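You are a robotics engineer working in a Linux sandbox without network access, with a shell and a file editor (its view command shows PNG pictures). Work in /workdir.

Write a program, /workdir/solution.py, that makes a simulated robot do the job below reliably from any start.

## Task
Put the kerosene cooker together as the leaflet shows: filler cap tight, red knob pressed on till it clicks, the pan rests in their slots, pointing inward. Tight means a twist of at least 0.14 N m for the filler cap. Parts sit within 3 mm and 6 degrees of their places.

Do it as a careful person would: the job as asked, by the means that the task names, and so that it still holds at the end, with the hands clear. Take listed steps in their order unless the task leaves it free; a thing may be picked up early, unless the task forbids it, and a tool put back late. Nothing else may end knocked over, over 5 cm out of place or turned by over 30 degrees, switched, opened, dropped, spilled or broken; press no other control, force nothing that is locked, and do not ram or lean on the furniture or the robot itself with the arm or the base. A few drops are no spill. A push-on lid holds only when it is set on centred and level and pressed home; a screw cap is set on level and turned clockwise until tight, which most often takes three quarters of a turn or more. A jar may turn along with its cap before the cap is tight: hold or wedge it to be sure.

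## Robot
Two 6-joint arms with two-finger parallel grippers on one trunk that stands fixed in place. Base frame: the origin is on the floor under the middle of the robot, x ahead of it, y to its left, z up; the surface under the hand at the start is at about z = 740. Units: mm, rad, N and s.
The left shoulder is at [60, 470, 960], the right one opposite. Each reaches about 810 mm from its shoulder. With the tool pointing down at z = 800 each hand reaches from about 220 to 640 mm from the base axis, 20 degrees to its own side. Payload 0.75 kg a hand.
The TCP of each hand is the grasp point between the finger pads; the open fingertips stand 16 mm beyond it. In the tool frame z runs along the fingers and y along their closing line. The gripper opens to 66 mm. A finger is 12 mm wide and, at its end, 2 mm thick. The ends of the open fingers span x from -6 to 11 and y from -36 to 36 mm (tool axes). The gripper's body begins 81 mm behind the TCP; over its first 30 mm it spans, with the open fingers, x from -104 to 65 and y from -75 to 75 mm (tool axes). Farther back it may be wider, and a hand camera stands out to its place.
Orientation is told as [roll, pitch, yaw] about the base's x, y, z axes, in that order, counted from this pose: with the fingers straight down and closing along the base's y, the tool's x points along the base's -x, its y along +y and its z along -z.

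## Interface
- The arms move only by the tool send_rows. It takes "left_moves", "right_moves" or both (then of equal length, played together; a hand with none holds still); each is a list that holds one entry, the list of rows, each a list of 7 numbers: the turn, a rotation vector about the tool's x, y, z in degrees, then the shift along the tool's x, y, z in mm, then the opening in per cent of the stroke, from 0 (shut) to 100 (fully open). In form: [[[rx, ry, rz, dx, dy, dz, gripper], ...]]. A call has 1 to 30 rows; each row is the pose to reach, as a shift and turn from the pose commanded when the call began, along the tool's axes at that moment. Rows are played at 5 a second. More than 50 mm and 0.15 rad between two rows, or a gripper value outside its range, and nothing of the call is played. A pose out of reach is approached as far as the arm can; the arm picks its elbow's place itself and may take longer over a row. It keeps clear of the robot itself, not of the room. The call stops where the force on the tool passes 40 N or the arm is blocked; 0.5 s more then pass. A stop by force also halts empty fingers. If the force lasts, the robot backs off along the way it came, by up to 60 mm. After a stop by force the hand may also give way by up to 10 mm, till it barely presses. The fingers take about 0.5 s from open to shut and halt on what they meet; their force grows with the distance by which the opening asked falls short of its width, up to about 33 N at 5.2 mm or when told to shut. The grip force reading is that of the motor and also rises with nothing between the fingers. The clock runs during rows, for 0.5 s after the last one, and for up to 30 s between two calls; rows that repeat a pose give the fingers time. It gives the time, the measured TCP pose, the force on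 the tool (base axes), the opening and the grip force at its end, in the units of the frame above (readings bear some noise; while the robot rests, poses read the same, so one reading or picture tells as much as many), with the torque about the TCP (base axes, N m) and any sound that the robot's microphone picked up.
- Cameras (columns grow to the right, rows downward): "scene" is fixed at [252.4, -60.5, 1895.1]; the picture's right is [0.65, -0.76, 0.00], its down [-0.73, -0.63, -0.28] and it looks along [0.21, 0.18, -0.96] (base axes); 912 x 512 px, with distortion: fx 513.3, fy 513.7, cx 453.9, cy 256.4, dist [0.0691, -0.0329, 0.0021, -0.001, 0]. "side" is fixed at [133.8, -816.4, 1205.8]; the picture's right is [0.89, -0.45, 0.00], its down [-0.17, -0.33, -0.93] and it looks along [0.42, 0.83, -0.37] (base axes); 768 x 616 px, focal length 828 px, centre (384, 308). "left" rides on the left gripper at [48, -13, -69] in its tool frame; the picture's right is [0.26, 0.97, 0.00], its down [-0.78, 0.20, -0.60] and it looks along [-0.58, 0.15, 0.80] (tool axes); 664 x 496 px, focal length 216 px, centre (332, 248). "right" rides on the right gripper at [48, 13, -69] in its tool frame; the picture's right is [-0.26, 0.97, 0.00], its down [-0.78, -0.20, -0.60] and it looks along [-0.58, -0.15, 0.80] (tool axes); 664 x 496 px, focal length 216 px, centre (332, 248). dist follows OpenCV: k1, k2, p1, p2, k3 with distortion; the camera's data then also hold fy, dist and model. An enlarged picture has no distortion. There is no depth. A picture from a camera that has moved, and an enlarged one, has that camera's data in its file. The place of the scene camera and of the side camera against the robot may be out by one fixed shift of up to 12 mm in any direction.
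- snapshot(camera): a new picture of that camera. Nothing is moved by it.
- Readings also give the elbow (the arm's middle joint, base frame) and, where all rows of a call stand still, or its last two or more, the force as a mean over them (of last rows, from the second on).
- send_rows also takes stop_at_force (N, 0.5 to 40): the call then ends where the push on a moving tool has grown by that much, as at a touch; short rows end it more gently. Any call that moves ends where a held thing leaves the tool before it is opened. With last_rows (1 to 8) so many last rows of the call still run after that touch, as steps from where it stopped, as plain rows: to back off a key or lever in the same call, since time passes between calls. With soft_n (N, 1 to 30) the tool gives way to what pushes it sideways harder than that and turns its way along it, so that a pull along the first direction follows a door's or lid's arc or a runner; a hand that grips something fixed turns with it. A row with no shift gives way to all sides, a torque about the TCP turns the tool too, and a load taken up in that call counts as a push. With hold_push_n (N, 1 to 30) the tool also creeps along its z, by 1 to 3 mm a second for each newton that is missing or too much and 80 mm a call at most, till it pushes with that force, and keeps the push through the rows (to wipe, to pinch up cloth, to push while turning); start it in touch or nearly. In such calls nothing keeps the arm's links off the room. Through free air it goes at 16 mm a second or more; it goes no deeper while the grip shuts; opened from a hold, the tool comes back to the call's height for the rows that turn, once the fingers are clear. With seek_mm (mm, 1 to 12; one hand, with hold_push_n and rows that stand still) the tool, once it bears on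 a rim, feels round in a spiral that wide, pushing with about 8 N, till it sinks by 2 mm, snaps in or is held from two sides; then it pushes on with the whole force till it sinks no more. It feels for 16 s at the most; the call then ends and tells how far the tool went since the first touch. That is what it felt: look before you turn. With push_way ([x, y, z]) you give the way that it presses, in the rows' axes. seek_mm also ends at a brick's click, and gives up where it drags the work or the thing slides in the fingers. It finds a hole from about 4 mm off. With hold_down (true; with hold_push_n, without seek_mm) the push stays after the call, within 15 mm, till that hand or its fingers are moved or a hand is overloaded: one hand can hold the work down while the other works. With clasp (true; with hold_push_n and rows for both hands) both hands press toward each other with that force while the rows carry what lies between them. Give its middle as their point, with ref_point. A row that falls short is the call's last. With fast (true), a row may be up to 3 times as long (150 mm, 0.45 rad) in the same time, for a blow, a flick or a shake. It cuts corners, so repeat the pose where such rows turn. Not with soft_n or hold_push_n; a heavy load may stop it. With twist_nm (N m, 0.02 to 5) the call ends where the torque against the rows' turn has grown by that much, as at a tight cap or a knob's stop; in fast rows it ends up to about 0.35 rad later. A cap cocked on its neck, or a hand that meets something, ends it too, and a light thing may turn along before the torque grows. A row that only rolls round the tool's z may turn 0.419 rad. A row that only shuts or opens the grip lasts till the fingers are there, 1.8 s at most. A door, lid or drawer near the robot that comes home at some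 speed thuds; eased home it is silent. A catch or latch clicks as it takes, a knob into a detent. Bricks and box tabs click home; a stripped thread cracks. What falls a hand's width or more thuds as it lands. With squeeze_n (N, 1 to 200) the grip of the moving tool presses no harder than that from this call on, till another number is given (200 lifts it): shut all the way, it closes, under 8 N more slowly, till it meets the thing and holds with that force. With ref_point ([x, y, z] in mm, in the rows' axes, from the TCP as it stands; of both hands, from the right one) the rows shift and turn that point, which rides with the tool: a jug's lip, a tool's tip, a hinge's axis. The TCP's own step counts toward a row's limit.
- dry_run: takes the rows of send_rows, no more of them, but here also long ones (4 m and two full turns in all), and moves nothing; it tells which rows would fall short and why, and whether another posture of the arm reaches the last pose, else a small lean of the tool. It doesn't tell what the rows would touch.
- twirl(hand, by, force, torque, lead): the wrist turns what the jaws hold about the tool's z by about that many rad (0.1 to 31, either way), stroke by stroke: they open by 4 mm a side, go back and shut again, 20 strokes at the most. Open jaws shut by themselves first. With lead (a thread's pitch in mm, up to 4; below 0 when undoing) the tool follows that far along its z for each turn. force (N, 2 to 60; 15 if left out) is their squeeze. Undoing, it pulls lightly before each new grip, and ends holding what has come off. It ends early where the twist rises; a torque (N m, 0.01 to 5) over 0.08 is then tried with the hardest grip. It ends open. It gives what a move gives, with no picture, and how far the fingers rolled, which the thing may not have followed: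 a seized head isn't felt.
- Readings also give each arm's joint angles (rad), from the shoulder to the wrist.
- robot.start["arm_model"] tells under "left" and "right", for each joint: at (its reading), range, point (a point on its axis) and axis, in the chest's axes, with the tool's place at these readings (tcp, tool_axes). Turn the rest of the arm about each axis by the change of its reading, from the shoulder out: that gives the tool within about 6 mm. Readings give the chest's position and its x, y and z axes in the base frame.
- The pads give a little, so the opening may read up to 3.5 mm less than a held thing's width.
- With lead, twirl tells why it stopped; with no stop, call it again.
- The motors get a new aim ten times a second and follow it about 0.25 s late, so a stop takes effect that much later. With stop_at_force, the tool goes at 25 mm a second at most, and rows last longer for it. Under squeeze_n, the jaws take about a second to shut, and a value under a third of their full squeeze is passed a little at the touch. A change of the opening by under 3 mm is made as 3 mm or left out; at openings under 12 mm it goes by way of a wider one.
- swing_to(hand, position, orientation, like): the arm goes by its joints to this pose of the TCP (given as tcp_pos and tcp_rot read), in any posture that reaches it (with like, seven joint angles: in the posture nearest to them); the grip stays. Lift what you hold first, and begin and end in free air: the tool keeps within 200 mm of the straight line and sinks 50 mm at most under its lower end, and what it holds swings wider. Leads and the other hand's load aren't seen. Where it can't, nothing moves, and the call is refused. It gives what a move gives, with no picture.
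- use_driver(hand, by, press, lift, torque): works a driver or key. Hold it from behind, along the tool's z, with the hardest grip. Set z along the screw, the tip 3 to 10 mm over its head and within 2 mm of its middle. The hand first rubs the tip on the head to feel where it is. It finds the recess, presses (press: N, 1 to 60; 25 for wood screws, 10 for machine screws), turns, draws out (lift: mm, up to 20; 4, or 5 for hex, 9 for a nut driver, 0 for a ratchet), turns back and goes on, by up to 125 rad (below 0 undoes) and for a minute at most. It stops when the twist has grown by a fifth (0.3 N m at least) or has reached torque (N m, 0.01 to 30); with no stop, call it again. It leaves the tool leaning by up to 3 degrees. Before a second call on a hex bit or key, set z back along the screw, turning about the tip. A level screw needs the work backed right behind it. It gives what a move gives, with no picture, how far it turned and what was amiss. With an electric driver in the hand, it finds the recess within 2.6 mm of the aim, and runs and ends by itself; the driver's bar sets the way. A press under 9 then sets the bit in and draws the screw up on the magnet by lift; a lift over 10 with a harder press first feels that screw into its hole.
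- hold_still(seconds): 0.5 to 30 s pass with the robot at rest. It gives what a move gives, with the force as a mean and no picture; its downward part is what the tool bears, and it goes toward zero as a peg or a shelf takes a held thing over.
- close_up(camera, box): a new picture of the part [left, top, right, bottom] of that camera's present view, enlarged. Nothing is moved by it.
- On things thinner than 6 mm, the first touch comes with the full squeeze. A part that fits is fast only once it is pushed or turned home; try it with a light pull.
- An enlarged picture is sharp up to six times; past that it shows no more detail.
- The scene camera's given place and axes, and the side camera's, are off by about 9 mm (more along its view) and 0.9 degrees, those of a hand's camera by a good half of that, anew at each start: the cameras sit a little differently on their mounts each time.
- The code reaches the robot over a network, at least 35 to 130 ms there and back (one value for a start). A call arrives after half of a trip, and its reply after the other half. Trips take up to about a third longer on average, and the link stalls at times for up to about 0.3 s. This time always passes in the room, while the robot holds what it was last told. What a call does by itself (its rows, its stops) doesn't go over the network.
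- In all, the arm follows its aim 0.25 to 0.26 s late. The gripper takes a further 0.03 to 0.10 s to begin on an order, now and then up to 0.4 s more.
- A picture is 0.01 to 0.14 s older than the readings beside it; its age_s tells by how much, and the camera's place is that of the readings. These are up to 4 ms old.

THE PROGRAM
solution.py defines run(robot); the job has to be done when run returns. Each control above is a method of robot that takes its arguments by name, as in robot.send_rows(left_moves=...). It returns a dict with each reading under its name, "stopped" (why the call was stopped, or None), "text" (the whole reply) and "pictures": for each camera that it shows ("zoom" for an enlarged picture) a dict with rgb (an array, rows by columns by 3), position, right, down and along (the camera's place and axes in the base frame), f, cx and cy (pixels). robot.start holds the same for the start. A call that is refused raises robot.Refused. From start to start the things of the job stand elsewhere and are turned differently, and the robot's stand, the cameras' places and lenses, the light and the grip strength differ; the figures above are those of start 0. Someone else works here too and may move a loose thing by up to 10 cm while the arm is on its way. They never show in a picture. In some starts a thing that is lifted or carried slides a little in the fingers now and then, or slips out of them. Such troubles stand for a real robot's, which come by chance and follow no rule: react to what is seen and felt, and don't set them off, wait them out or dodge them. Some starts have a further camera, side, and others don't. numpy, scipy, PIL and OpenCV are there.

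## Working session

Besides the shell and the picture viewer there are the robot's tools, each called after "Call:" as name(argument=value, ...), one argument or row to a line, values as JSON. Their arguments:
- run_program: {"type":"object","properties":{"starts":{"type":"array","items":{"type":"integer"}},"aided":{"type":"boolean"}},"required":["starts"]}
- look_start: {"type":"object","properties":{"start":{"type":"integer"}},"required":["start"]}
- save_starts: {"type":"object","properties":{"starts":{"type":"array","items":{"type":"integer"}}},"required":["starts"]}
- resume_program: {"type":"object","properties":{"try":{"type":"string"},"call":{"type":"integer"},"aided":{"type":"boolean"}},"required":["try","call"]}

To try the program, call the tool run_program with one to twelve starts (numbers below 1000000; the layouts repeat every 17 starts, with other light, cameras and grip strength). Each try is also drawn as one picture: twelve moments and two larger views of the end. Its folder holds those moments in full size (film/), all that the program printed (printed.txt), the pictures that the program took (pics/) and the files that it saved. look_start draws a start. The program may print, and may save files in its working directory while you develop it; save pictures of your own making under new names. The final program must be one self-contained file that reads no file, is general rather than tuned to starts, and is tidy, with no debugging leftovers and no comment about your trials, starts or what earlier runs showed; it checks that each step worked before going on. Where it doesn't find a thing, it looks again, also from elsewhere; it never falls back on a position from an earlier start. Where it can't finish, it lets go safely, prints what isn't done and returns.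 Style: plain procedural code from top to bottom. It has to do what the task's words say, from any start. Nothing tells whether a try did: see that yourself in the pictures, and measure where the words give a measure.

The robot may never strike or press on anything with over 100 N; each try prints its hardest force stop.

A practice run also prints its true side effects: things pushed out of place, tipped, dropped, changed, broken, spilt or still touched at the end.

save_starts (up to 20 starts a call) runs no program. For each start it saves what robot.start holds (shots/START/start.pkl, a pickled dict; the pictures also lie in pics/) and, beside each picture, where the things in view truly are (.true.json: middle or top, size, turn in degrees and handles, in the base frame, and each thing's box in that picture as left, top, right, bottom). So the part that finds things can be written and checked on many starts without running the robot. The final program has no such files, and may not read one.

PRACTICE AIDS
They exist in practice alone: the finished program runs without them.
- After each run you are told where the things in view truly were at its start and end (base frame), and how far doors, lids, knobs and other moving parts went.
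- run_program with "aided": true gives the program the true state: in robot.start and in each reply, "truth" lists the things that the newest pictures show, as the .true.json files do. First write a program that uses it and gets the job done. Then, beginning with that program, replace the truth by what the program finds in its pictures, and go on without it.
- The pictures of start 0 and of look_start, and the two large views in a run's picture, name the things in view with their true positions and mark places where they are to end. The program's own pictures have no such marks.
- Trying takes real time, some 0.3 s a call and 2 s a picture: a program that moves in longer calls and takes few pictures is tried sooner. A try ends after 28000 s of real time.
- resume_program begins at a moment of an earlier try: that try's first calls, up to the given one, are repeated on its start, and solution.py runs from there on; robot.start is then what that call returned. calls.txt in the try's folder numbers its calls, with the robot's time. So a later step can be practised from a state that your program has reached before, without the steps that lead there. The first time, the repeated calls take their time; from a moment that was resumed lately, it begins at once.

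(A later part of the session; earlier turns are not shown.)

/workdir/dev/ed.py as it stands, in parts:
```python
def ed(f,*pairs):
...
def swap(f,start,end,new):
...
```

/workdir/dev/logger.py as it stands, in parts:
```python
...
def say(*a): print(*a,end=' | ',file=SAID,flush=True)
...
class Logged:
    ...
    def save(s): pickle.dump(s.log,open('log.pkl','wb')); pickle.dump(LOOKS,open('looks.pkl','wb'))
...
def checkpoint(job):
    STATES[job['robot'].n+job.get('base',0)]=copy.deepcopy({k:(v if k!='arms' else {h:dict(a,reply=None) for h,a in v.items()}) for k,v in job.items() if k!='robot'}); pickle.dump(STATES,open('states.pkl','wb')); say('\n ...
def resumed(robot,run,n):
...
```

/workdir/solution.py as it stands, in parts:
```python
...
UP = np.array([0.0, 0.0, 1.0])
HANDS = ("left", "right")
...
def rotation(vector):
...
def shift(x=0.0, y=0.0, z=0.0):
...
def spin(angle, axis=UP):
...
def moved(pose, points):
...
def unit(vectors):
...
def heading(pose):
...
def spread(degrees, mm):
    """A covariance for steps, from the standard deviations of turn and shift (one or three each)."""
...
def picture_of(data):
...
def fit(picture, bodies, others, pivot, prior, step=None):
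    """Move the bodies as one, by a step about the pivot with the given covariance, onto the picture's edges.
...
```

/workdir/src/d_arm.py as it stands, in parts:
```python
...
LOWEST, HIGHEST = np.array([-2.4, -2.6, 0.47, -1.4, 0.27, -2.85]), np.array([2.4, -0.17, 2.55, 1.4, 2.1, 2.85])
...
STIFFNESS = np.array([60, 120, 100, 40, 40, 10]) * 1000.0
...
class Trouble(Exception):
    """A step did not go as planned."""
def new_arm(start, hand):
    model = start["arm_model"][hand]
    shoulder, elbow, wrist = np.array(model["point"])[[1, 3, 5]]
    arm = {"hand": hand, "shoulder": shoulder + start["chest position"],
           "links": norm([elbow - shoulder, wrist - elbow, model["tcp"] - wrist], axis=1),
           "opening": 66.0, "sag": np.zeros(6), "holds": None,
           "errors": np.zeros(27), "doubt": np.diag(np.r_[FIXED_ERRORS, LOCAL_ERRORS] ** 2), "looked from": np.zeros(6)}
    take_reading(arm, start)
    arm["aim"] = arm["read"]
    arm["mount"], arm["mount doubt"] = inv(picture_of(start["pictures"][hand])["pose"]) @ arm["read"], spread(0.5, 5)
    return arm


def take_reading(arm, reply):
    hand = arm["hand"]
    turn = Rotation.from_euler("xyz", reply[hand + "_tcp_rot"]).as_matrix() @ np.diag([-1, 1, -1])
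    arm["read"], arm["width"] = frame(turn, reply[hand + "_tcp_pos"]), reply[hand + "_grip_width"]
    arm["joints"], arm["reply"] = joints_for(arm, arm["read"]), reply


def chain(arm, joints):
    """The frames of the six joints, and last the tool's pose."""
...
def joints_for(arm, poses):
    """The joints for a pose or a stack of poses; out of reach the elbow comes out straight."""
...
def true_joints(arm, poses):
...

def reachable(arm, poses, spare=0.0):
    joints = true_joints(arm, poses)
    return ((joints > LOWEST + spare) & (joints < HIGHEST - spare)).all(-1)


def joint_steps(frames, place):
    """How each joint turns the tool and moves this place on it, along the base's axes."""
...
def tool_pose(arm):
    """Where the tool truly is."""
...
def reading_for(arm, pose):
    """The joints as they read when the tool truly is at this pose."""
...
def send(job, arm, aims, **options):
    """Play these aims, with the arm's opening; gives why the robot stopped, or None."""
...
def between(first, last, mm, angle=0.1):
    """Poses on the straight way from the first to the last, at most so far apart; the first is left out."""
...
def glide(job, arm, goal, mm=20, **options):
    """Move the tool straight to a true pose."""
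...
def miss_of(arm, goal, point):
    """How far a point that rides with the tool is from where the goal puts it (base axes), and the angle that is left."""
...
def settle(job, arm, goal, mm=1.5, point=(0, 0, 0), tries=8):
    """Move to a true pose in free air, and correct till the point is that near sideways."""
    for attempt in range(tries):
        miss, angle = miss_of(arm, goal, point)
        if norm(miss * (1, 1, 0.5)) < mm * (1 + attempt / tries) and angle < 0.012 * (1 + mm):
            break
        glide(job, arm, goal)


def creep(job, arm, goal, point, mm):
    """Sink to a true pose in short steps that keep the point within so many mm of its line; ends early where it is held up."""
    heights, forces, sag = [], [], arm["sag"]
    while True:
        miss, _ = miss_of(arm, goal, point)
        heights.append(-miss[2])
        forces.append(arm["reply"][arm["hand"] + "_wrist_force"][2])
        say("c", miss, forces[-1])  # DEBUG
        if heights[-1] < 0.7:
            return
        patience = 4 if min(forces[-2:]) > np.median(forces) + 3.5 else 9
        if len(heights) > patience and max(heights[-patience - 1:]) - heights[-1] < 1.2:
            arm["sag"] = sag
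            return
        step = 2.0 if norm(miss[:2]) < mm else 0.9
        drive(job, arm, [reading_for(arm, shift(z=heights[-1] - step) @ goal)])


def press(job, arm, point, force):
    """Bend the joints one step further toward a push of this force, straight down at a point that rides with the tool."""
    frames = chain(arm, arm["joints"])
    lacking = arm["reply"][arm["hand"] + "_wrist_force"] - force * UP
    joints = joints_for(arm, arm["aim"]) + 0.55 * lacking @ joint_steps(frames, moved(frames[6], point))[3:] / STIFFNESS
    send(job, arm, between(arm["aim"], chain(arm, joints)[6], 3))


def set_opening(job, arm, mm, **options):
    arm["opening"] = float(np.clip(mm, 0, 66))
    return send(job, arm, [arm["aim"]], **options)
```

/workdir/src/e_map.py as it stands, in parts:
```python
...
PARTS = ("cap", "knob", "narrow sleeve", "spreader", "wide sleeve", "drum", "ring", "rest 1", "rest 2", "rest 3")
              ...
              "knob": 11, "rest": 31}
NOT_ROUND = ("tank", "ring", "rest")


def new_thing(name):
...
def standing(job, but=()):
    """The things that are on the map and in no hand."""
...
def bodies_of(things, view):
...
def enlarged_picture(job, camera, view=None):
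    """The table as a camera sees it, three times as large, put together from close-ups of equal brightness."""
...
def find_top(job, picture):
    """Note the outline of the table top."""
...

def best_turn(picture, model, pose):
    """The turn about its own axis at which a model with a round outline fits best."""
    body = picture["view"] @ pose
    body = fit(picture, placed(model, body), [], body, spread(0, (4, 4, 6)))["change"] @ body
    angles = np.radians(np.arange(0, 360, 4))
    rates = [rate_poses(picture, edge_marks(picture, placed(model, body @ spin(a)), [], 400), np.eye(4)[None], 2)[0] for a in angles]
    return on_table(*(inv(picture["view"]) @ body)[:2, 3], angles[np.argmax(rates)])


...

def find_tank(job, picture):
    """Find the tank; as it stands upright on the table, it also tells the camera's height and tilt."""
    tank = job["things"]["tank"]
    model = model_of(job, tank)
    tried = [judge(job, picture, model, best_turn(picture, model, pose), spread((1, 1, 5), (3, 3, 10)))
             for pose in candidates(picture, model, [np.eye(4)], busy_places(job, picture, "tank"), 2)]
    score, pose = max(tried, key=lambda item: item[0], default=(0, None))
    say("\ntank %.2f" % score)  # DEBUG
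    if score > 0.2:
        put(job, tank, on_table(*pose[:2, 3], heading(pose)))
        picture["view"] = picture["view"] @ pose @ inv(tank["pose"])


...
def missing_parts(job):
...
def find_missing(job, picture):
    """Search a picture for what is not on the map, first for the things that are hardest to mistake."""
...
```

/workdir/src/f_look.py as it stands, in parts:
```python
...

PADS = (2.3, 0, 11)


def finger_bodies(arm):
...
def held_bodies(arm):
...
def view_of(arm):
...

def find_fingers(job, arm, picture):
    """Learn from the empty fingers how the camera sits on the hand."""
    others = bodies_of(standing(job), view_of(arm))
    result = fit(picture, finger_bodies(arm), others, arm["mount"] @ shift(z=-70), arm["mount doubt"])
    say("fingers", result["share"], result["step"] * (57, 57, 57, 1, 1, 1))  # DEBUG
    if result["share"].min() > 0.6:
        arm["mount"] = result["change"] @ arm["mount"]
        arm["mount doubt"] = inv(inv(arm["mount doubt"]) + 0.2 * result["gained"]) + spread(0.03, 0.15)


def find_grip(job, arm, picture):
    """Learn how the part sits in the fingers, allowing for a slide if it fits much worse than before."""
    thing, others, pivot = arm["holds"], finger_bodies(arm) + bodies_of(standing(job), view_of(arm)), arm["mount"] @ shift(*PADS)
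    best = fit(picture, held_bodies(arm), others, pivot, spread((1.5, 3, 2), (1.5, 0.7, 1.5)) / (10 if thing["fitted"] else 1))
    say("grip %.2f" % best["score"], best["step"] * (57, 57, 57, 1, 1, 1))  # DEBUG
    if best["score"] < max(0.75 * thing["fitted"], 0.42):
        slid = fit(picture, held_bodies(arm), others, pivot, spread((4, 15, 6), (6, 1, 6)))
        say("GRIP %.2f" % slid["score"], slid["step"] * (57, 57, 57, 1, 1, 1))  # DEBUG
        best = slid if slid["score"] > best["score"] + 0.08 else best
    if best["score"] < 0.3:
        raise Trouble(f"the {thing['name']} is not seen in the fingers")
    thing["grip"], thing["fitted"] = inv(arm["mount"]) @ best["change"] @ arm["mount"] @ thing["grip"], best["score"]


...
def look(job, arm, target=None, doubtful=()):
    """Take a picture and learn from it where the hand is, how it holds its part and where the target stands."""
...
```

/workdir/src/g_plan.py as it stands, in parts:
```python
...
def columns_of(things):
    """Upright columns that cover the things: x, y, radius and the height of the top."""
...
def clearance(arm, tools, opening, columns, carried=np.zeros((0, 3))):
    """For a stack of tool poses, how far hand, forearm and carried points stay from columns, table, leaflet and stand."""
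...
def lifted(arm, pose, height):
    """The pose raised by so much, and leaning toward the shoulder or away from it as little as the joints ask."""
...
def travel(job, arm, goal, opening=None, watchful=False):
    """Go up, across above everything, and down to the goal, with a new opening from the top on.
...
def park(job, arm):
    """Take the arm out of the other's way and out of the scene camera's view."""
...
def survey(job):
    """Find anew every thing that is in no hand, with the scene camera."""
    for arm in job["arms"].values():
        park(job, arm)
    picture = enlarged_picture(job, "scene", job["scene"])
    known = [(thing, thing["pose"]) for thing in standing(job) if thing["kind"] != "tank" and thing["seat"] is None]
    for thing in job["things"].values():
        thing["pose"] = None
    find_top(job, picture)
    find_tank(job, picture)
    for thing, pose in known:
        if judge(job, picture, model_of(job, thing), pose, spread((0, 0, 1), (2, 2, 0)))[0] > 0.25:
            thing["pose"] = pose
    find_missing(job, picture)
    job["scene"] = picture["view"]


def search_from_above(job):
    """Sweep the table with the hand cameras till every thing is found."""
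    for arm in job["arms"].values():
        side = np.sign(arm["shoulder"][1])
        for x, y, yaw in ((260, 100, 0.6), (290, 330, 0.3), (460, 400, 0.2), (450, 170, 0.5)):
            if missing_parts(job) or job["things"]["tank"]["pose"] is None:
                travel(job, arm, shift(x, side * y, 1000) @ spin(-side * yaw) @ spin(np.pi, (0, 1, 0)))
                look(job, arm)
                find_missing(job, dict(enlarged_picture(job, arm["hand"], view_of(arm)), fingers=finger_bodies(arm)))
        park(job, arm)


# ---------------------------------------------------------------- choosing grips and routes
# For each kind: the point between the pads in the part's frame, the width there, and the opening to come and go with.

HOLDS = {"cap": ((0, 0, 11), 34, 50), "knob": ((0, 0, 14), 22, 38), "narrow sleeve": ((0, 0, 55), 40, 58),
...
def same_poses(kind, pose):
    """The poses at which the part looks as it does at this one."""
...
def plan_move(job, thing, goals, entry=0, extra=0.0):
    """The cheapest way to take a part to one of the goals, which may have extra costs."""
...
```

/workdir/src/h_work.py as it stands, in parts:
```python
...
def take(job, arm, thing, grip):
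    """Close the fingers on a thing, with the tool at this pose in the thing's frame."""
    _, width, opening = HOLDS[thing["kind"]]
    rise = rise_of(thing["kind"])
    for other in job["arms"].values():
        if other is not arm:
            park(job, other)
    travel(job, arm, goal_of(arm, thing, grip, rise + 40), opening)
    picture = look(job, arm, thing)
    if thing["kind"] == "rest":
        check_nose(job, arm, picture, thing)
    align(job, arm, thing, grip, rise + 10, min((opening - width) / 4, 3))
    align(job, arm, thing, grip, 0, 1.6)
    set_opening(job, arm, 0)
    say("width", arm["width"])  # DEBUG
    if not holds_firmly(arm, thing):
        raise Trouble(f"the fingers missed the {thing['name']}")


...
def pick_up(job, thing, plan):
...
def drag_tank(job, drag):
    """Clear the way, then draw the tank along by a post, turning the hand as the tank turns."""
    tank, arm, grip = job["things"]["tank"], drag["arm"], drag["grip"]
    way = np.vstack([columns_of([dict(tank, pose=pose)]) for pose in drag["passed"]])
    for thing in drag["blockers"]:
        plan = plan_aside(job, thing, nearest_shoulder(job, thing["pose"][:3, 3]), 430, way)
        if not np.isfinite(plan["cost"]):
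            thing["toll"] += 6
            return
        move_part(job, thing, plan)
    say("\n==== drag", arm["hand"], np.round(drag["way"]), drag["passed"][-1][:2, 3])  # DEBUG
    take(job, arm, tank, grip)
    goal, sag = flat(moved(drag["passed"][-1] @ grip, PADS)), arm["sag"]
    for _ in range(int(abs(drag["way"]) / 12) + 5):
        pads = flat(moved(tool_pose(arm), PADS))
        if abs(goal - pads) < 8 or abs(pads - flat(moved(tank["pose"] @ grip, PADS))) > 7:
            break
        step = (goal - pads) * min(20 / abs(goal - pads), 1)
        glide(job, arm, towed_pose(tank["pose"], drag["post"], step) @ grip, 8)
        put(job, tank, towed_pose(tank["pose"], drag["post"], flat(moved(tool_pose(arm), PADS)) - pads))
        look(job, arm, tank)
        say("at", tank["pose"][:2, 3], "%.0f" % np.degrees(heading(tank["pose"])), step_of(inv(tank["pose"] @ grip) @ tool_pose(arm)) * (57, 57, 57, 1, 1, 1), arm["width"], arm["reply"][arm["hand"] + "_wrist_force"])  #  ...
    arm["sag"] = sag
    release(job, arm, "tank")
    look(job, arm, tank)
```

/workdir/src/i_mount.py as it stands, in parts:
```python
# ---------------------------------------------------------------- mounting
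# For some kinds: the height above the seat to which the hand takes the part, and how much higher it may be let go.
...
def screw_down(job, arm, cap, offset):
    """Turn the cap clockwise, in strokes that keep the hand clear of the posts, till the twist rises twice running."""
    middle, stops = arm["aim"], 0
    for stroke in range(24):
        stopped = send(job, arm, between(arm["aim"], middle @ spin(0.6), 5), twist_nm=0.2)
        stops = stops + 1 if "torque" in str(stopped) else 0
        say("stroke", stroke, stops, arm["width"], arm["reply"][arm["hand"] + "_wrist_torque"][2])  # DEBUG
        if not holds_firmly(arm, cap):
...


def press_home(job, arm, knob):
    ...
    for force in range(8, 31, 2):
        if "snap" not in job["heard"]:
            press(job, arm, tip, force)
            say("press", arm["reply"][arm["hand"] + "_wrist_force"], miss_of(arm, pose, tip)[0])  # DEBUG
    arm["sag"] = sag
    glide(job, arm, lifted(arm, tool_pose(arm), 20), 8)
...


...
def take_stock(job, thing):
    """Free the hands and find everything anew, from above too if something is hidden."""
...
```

View /workdir/tmp/m.png

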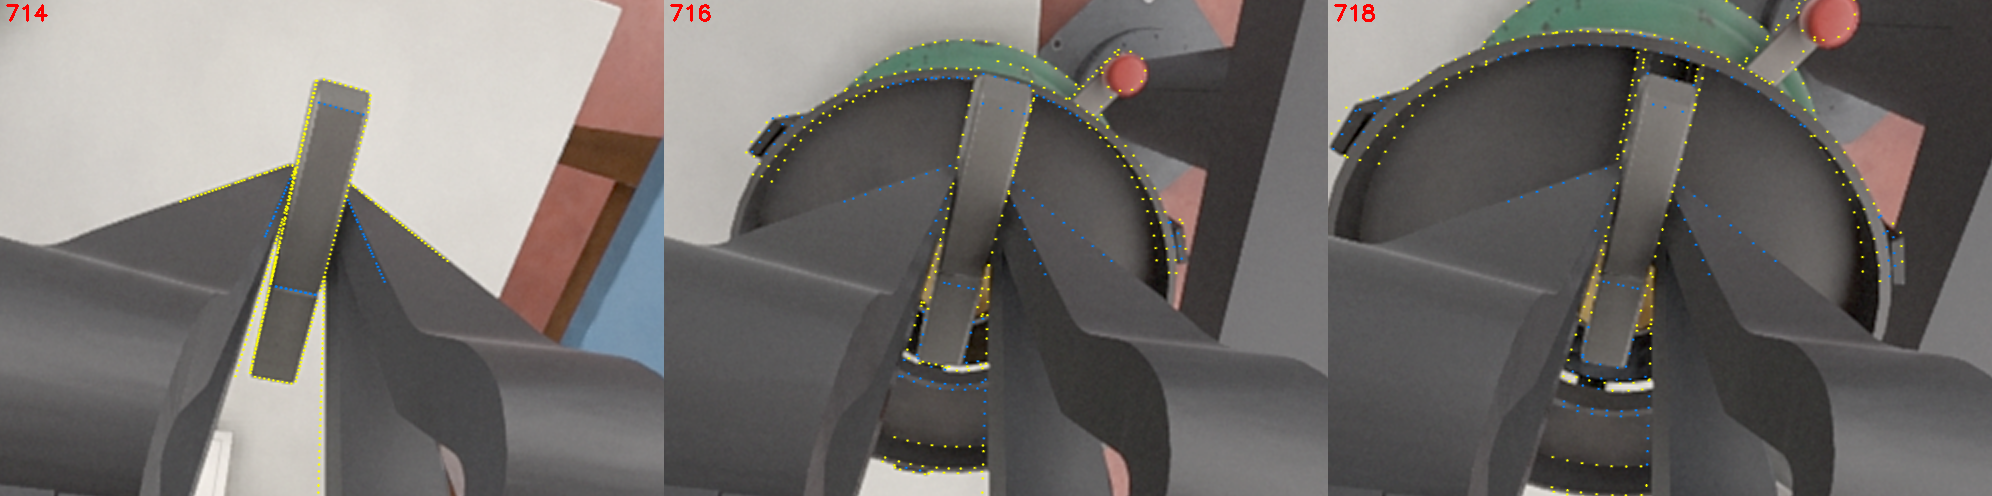

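```bash
cd /workdir && cat > tmp/e.py <<'E'
exec(open('/workdir/dev/ed.py').read())
ed('d_arm.py','''    arm["mount"], arm["mount doubt"] = inv(picture_of(start["pictures"][hand])["pose"]) @ arm["read"], spread(0.5, 5)
''','''    arm["mount"], arm["fitted"] = inv(picture_of(start["pictures"][hand])["pose"]) @ arm["read"], 0.5
''','''    arm["joints"], arm["reply"] = joints_for(arm, arm["read"]), reply
''','''    arm["joints"], arm["push"] = joints_for(arm, arm["read"]), reply[hand + "_wrist_force"][2]
''','''def reachable(arm, poses, spare=0.0):
    joints = true_joints(arm, poses)
    return ((joints > LOWEST + spare) & (joints < HIGHEST - spare)).all(-1)


''','','''            break
        glide(job, arm, goal)
''','''            break
        if miss[2] < 0 and arm["push"] > 14:
            raise Trouble(f"the {arm['hand']} hand meets something on its way down")
        glide(job, arm, goal)
''','''forces.append(arm["reply"][arm["hand"] + "_wrist_force"][2])''','''forces.append(arm["push"])''')
swap('d_arm.py','def press(','def set_opening','''def press(job, arm, goal, point, force):
    """Bend the joints one step further toward a downward push of this force at a point, and keep it on the goal's line."""
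    frames = chain(arm, arm["joints"])
    down = (arm["push"] - force) * joint_steps(frames, moved(frames[6], point))[5] / STIFFNESS
    aside = reading_for(arm, shift(*miss_of(arm, goal, point)[0][:2]) @ tool_pose(arm)) - arm["joints"]
    send(job, arm, between(arm["aim"], chain(arm, joints_for(arm, arm["aim"]) + 0.55 * down + 0.4 * aside)[6], 3))


''')
ed('i_mount.py','''        if "snap" not in job["heard"]:
            press(job, arm, tip, force)
            say("press", arm["reply"][arm["hand"] + "_wrist_force"], miss_of(arm, pose, tip)[0])  # DEBUG
''','''        if "snap" in job["heard"] or norm(miss_of(arm, pose, tip)[0] * (1, 1, 0.8)) > 6.5:
            break
        press(job, arm, pose, tip, force)
        say("press", arm["push"], miss_of(arm, pose, tip)[0])  # DEBUG
''',''', arm["width"], arm["reply"][arm["hand"] + "_wrist_torque"][2])''',''', arm["width"])''')
ed('h_work.py',''', arm["reply"][arm["hand"] + "_wrist_force"])''',')')
swap('f_look.py','def find_fingers','def find_grip','''def find_fingers(job, arm, picture):
    """Learn from the empty fingers how the camera sits on the hand, if they show better than they did so far."""
    result = fit(picture, finger_bodies(arm), bodies_of(standing(job), view_of(arm)), arm["mount"] @ shift(z=-70), spread(0.5, 5))
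    say("fingers", result["share"], result["step"] * (57, 57, 57, 1, 1, 1))  # DEBUG
    if result["share"].min() > arm["fitted"]:
        arm["mount"], arm["fitted"] = result["change"] @ arm["mount"], result["share"].min()


''')
ed('f_look.py','''    else:
        find_fingers(job, arm, picture)''','''    elif arm["fitted"] < WELL_FITTED:
        find_fingers(job, arm, picture)''','''PADS = (2.3, 0, 11)
''','''PADS = (2.3, 0, 11)
WELL_FITTED = 0.85
''','''        slid = fit(picture, held_bodies(arm), others, pivot, spread((4, 15, 6), (6, 1, 6)))
''','''        down = np.r_[0, 0, 0, 8 * tool_pose(arm)[2, :3]]
        slid = fit(picture, held_bodies(arm), others, pivot, spread((4, 6, 4), (2, 1, 2)) + np.outer(down, down))
''')
ed('e_map.py','''def best_turn(picture, model, pose):
    """The turn about its own axis at which a model with a round outline fits best."""''','''def best_turn(picture, model, pose, angles=ALL_TURNS):
    """Of these turns about its own axis, the one at which a model with a round outline fits best."""''','''    angles = np.radians(np.arange(0, 360, 4))
''','','''def find_tank(job, picture):''','''def find_tank(job, picture, angles=ALL_TURNS):''','''best_turn(picture, model, pose), spread((1, 1, 5)''','''best_turn(picture, model, pose, angles), spread((1, 1, 5)''',
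'''NOT_ROUND = ("tank", "ring", "rest")
''','''NOT_ROUND = ("tank", "ring", "rest")
ALL_TURNS = np.radians(np.arange(-180, 180, 4))
''')
ed('g_plan.py','''    for thing in job["things"].values():
        thing["pose"] = None
    find_top(job, picture)
    find_tank(job, picture)
''','''    tank = job["things"]["tank"]["pose"]
    for thing in job["things"].values():
        thing["pose"] = None
    find_top(job, picture)
    find_tank(job, picture, ALL_TURNS if tank is None else heading(tank) + ALL_TURNS / 4)
''')
swap('g_plan.py','def search_from_above','# -------','''def search_from_above(job):
    """Sweep the table with the hand cameras till every thing is found, and the fingers have shown well against it."""
    for arm in job["arms"].values():
        side = np.sign(arm["shoulder"][1])
        for x, y, yaw in ((400, 380, 0.2), (290, 330, 0.3), (450, 170, 0.5), (260, 100, 0.6)):
            lacking = missing_parts(job) or job["things"]["tank"]["pose"] is None
            if lacking or arm["fitted"] < WELL_FITTED:
                travel(job, arm, shift(x, side * y, 1000) @ spin(-side * yaw) @ spin(np.pi, (0, 1, 0)), 44)
                look(job, arm)
            if lacking:
                find_missing(job, dict(enlarged_picture(job, arm["hand"], view_of(arm)), fingers=finger_bodies(arm)))
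        park(job, arm)


''')
E
python3 tmp/e.py; sed -i 's/dict(a,reply=None)/dict(a)/' dev/logger.py; cat dev/build.sh
cat > dev/x32.py <<'E'
def run(robot):
    robot=Logged(robot); rng=np.random.default_rng(int(robot.truth[0]['centre'][0]))
    job={"robot":robot,"scene":None,"heard":"","caution":0,"arms":{h:new_arm(robot.start,h) for h in HANDS},"things":{n:new_thing(n) for n in ("tank",)+PARTS}}
    take_stock(job,job['things']['cap']); T=job['things']
    def truth(): return robot.snapshot(camera='scene')['truth']
    t0=[t for t in truth() if 'tank' in t['name']][0]; a=np.radians(t0['yaw'])
    off=T['tank']['pose'][:2,3]-(np.array(t0['centre'][:2])-14.5*np.array([np.cos(a),np.sin(a)]))
    for name in ('cap','knob','spreader','rest 1','rest 2','rest 3','narrow sleeve','wide sleeve','drum'):
        th=T[name]
        try:
            plan=plan_move(job,th,th['pose'][None]@same_poses(th['kind'],np.eye(4)))
            arm=plan['arm']; pick_up(job,th,plan); p=tool_pose(arm)
            h=rng.uniform(40,200); over=rng.random()<.25 and th['kind'] in('cap','knob','spreader','rest')
            goal=shift(z=h)@p
            if over:
                d=unit(p[:2,3]-T['tank']['pose'][:2,3]); goal[:2,3]=T['tank']['pose'][:2,3]+d*rng.uniform(40,110); goal[2,3]=rng.uniform(960,1000)
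            goal=lifted(arm,goal@spin(rng.uniform(-.5,.5),(0,1,0))@spin(rng.uniform(-.3,.3),(1,0,0)),0)
            travel(job,arm,goal); th['grip']=th['pose']=arm['holds']=None
            set_opening(job,arm,66); robot.hold_still(seconds=2); say('\nDROPPED',name,round(h),over)
        except Trouble as t:
            say('\nTROUBLE',t); th['grip']=th['pose']=arm['holds']=None; set_opening(job,arm,66)
    for arm in job['arms'].values(): park(job,arm)
    robot.tag='survey'; enlarged_picture(job,'scene',job['scene']); robot.tag=None; checkpoint(job)
    for t in truth():
        if not any(w in t['name'] for w in('cap','knob','spreader','rest','sleeve','drum')) or t['centre'][2]<735: continue
        say('\nLIES',t['name'],t['centre'],t['yaw'],t['tilt'])
        c=np.r_[np.array(t['centre'][:2])+off,t['centre'][2]]
        arm=min(job['arms'].values(),key=lambda a:norm(a['shoulder']-c))
        for o in job['arms'].values():
            if o is not arm: park(job,o)
        way=unit((c-arm['shoulder'])*(1,1,0))
        for turn in (-.7,.7):
            w=rotation(turn*UP)@way
            for hgt in range(90,260,20):
                goal=lifted(arm,shift(*(c-25*w))@spin(np.arctan2(w[1],w[0]))@spin(np.pi,(0,1,0)),hgt)
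                if clearance(arm,goal[None],66,columns_of(standing(job)))[0]>25: break
            try: travel(job,arm,goal,66); robot.tag=('see',t,c); look(job,arm); robot.tag=None
            except Trouble as e: say('\nTROUBLE',e)
    for arm in job['arms'].values(): park(job,arm)
    checkpoint(job); robot.save()
E
dev/build.sh dev/x32.py; tail -5 solution.py; grep -n "^def run\|_run" solution.py
```

```text
#!/bin/bash
# build.sh tail.py : solution.py = src + dev logging + experiment
cd /workdir; cat src/[a-y]_*.py dev/logger.py "$@" > solution.py; python3 -m py_compile solution.py
                if clearance(arm,goal[None],66,columns_of(standing(job)))[0]>25: break
            try: travel(job,arm,goal,66); robot.tag=('see',t,c); look(job,arm); robot.tag=None
            except Trouble as e: say('\nTROUBLE',e)
    for arm in job['arms'].values(): park(job,arm)
    checkpoint(job); robot.save()
1616:def run(robot):
1677:_run=run
1678:def run(robot):
1679:    try: _run(robot)
1683:def run(robot):
```

```bash
cd /workdir; cat dev/x32.py; wc -l src/*.py; cat dev/b.sh dev/build.sh
```

```text
def run(robot):
    robot=Logged(robot); rng=np.random.default_rng(int(robot.truth[0]['centre'][0]))
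    job={"robot":robot,"scene":None,"heard":"","caution":0,"arms":{h:new_arm(robot.start,h) for h in HANDS},"things":{n:new_thing(n) for n in ("tank",)+PARTS}}
    take_stock(job,job['things']['cap']); T=job['things']
    def truth(): return robot.snapshot(camera='scene')['truth']
    t0=[t for t in truth() if 'tank' in t['name']][0]; a=np.radians(t0['yaw'])
    off=T['tank']['pose'][:2,3]-(np.array(t0['centre'][:2])-14.5*np.array([np.cos(a),np.sin(a)]))
    for name in ('cap','knob','spreader','rest 1','rest 2','rest 3','narrow sleeve','wide sleeve','drum'):
        th=T[name]
        try:
            plan=plan_move(job,th,th['pose'][None]@same_poses(th['kind'],np.eye(4)))
            arm=plan['arm']; pick_up(job,th,plan); p=tool_pose(arm)
            h=rng.uniform(40,200); over=rng.random()<.25 and th['kind'] in('cap','knob','spreader','rest')
            goal=shift(z=h)@p
            if over:
                d=unit(p[:2,3]-T['tank']['pose'][:2,3]); goal[:2,3]=T['tank']['pose'][:2,3]+d*rng.uniform(40,110); goal[2,3]=rng.uniform(960,1000)
            goal=lifted(arm,goal@spin(rng.uniform(-.5,.5),(0,1,0))@spin(rng.uniform(-.3,.3),(1,0,0)),0)
            travel(job,arm,goal); th['grip']=th['pose']=arm['holds']=None
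            set_opening(job,arm,66); robot.hold_still(seconds=2); say('\nDROPPED',name,round(h),over)
        except Trouble as t:
            say('\nTROUBLE',t); th['grip']=th['pose']=arm['holds']=None; set_opening(job,arm,66)
    for arm in job['arms'].values(): park(job,arm)
    robot.tag='survey'; enlarged_picture(job,'scene',job['scene']); robot.tag=None; checkpoint(job)
    for t in truth():
        if not any(w in t['name'] for w in('cap','knob','spreader','rest','sleeve','drum')) or t['centre'][2]<735: continue
        say('\nLIES',t['name'],t['centre'],t['yaw'],t['tilt'])
        c=np.r_[np.array(t['centre'][:2])+off,t['centre'][2]]
        arm=min(job['arms'].values(),key=lambda a:norm(a['shoulder']-c))
        for o in job['arms'].values():
            if o is not arm: park(job,o)
        way=unit((c-arm['shoulder'])*(1,1,0))
        for turn in (-.7,.7):
            w=rotation(turn*UP)@way
            for hgt in range(90,260,20):
                goal=lifted(arm,shift(*(c-25*w))@spin(np.arctan2(w[1],w[0]))@spin(np.pi,(0,1,0)),hgt)
                if clearance(arm,goal[None],66,columns_of(standing(job)))[0]>25: break
            try: travel(job,arm,goal,66); robot.tag=('see',t,c); look(job,arm); robot.tag=None
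            except Trouble as e: say('\nTROUBLE',e)
    for arm in job['arms'].values(): park(job,arm)
    checkpoint(job); robot.save()
   89 src/a_head.py
  116 src/b_shapes.py
  259 src/c_vision.py
  197 src/d_arm.py
  213 src/e_map.py
  106 src/f_look.py
  357 src/g_plan.py
  124 src/h_work.py
  179 src/i_mount.py
 1640 total
#!/bin/bash
# b.sh MAXTROUBLES [run call] : debug build of the whole program
cd /workdir; R=None; [ -n "$2" ] && R="('$2',$3)"
(cat src/[a-y]_*.py; echo; cat dev/logger.py; echo "MAXTROUBLES=$1; RESUME=$R") > solution.py; python3 -m py_compile solution.py
#!/bin/bash
# build.sh tail.py : solution.py = src + dev logging + experiment
cd /workdir; cat src/[a-y]_*.py dev/logger.py "$@" > solution.py; python3 -m py_compile solution.py
```

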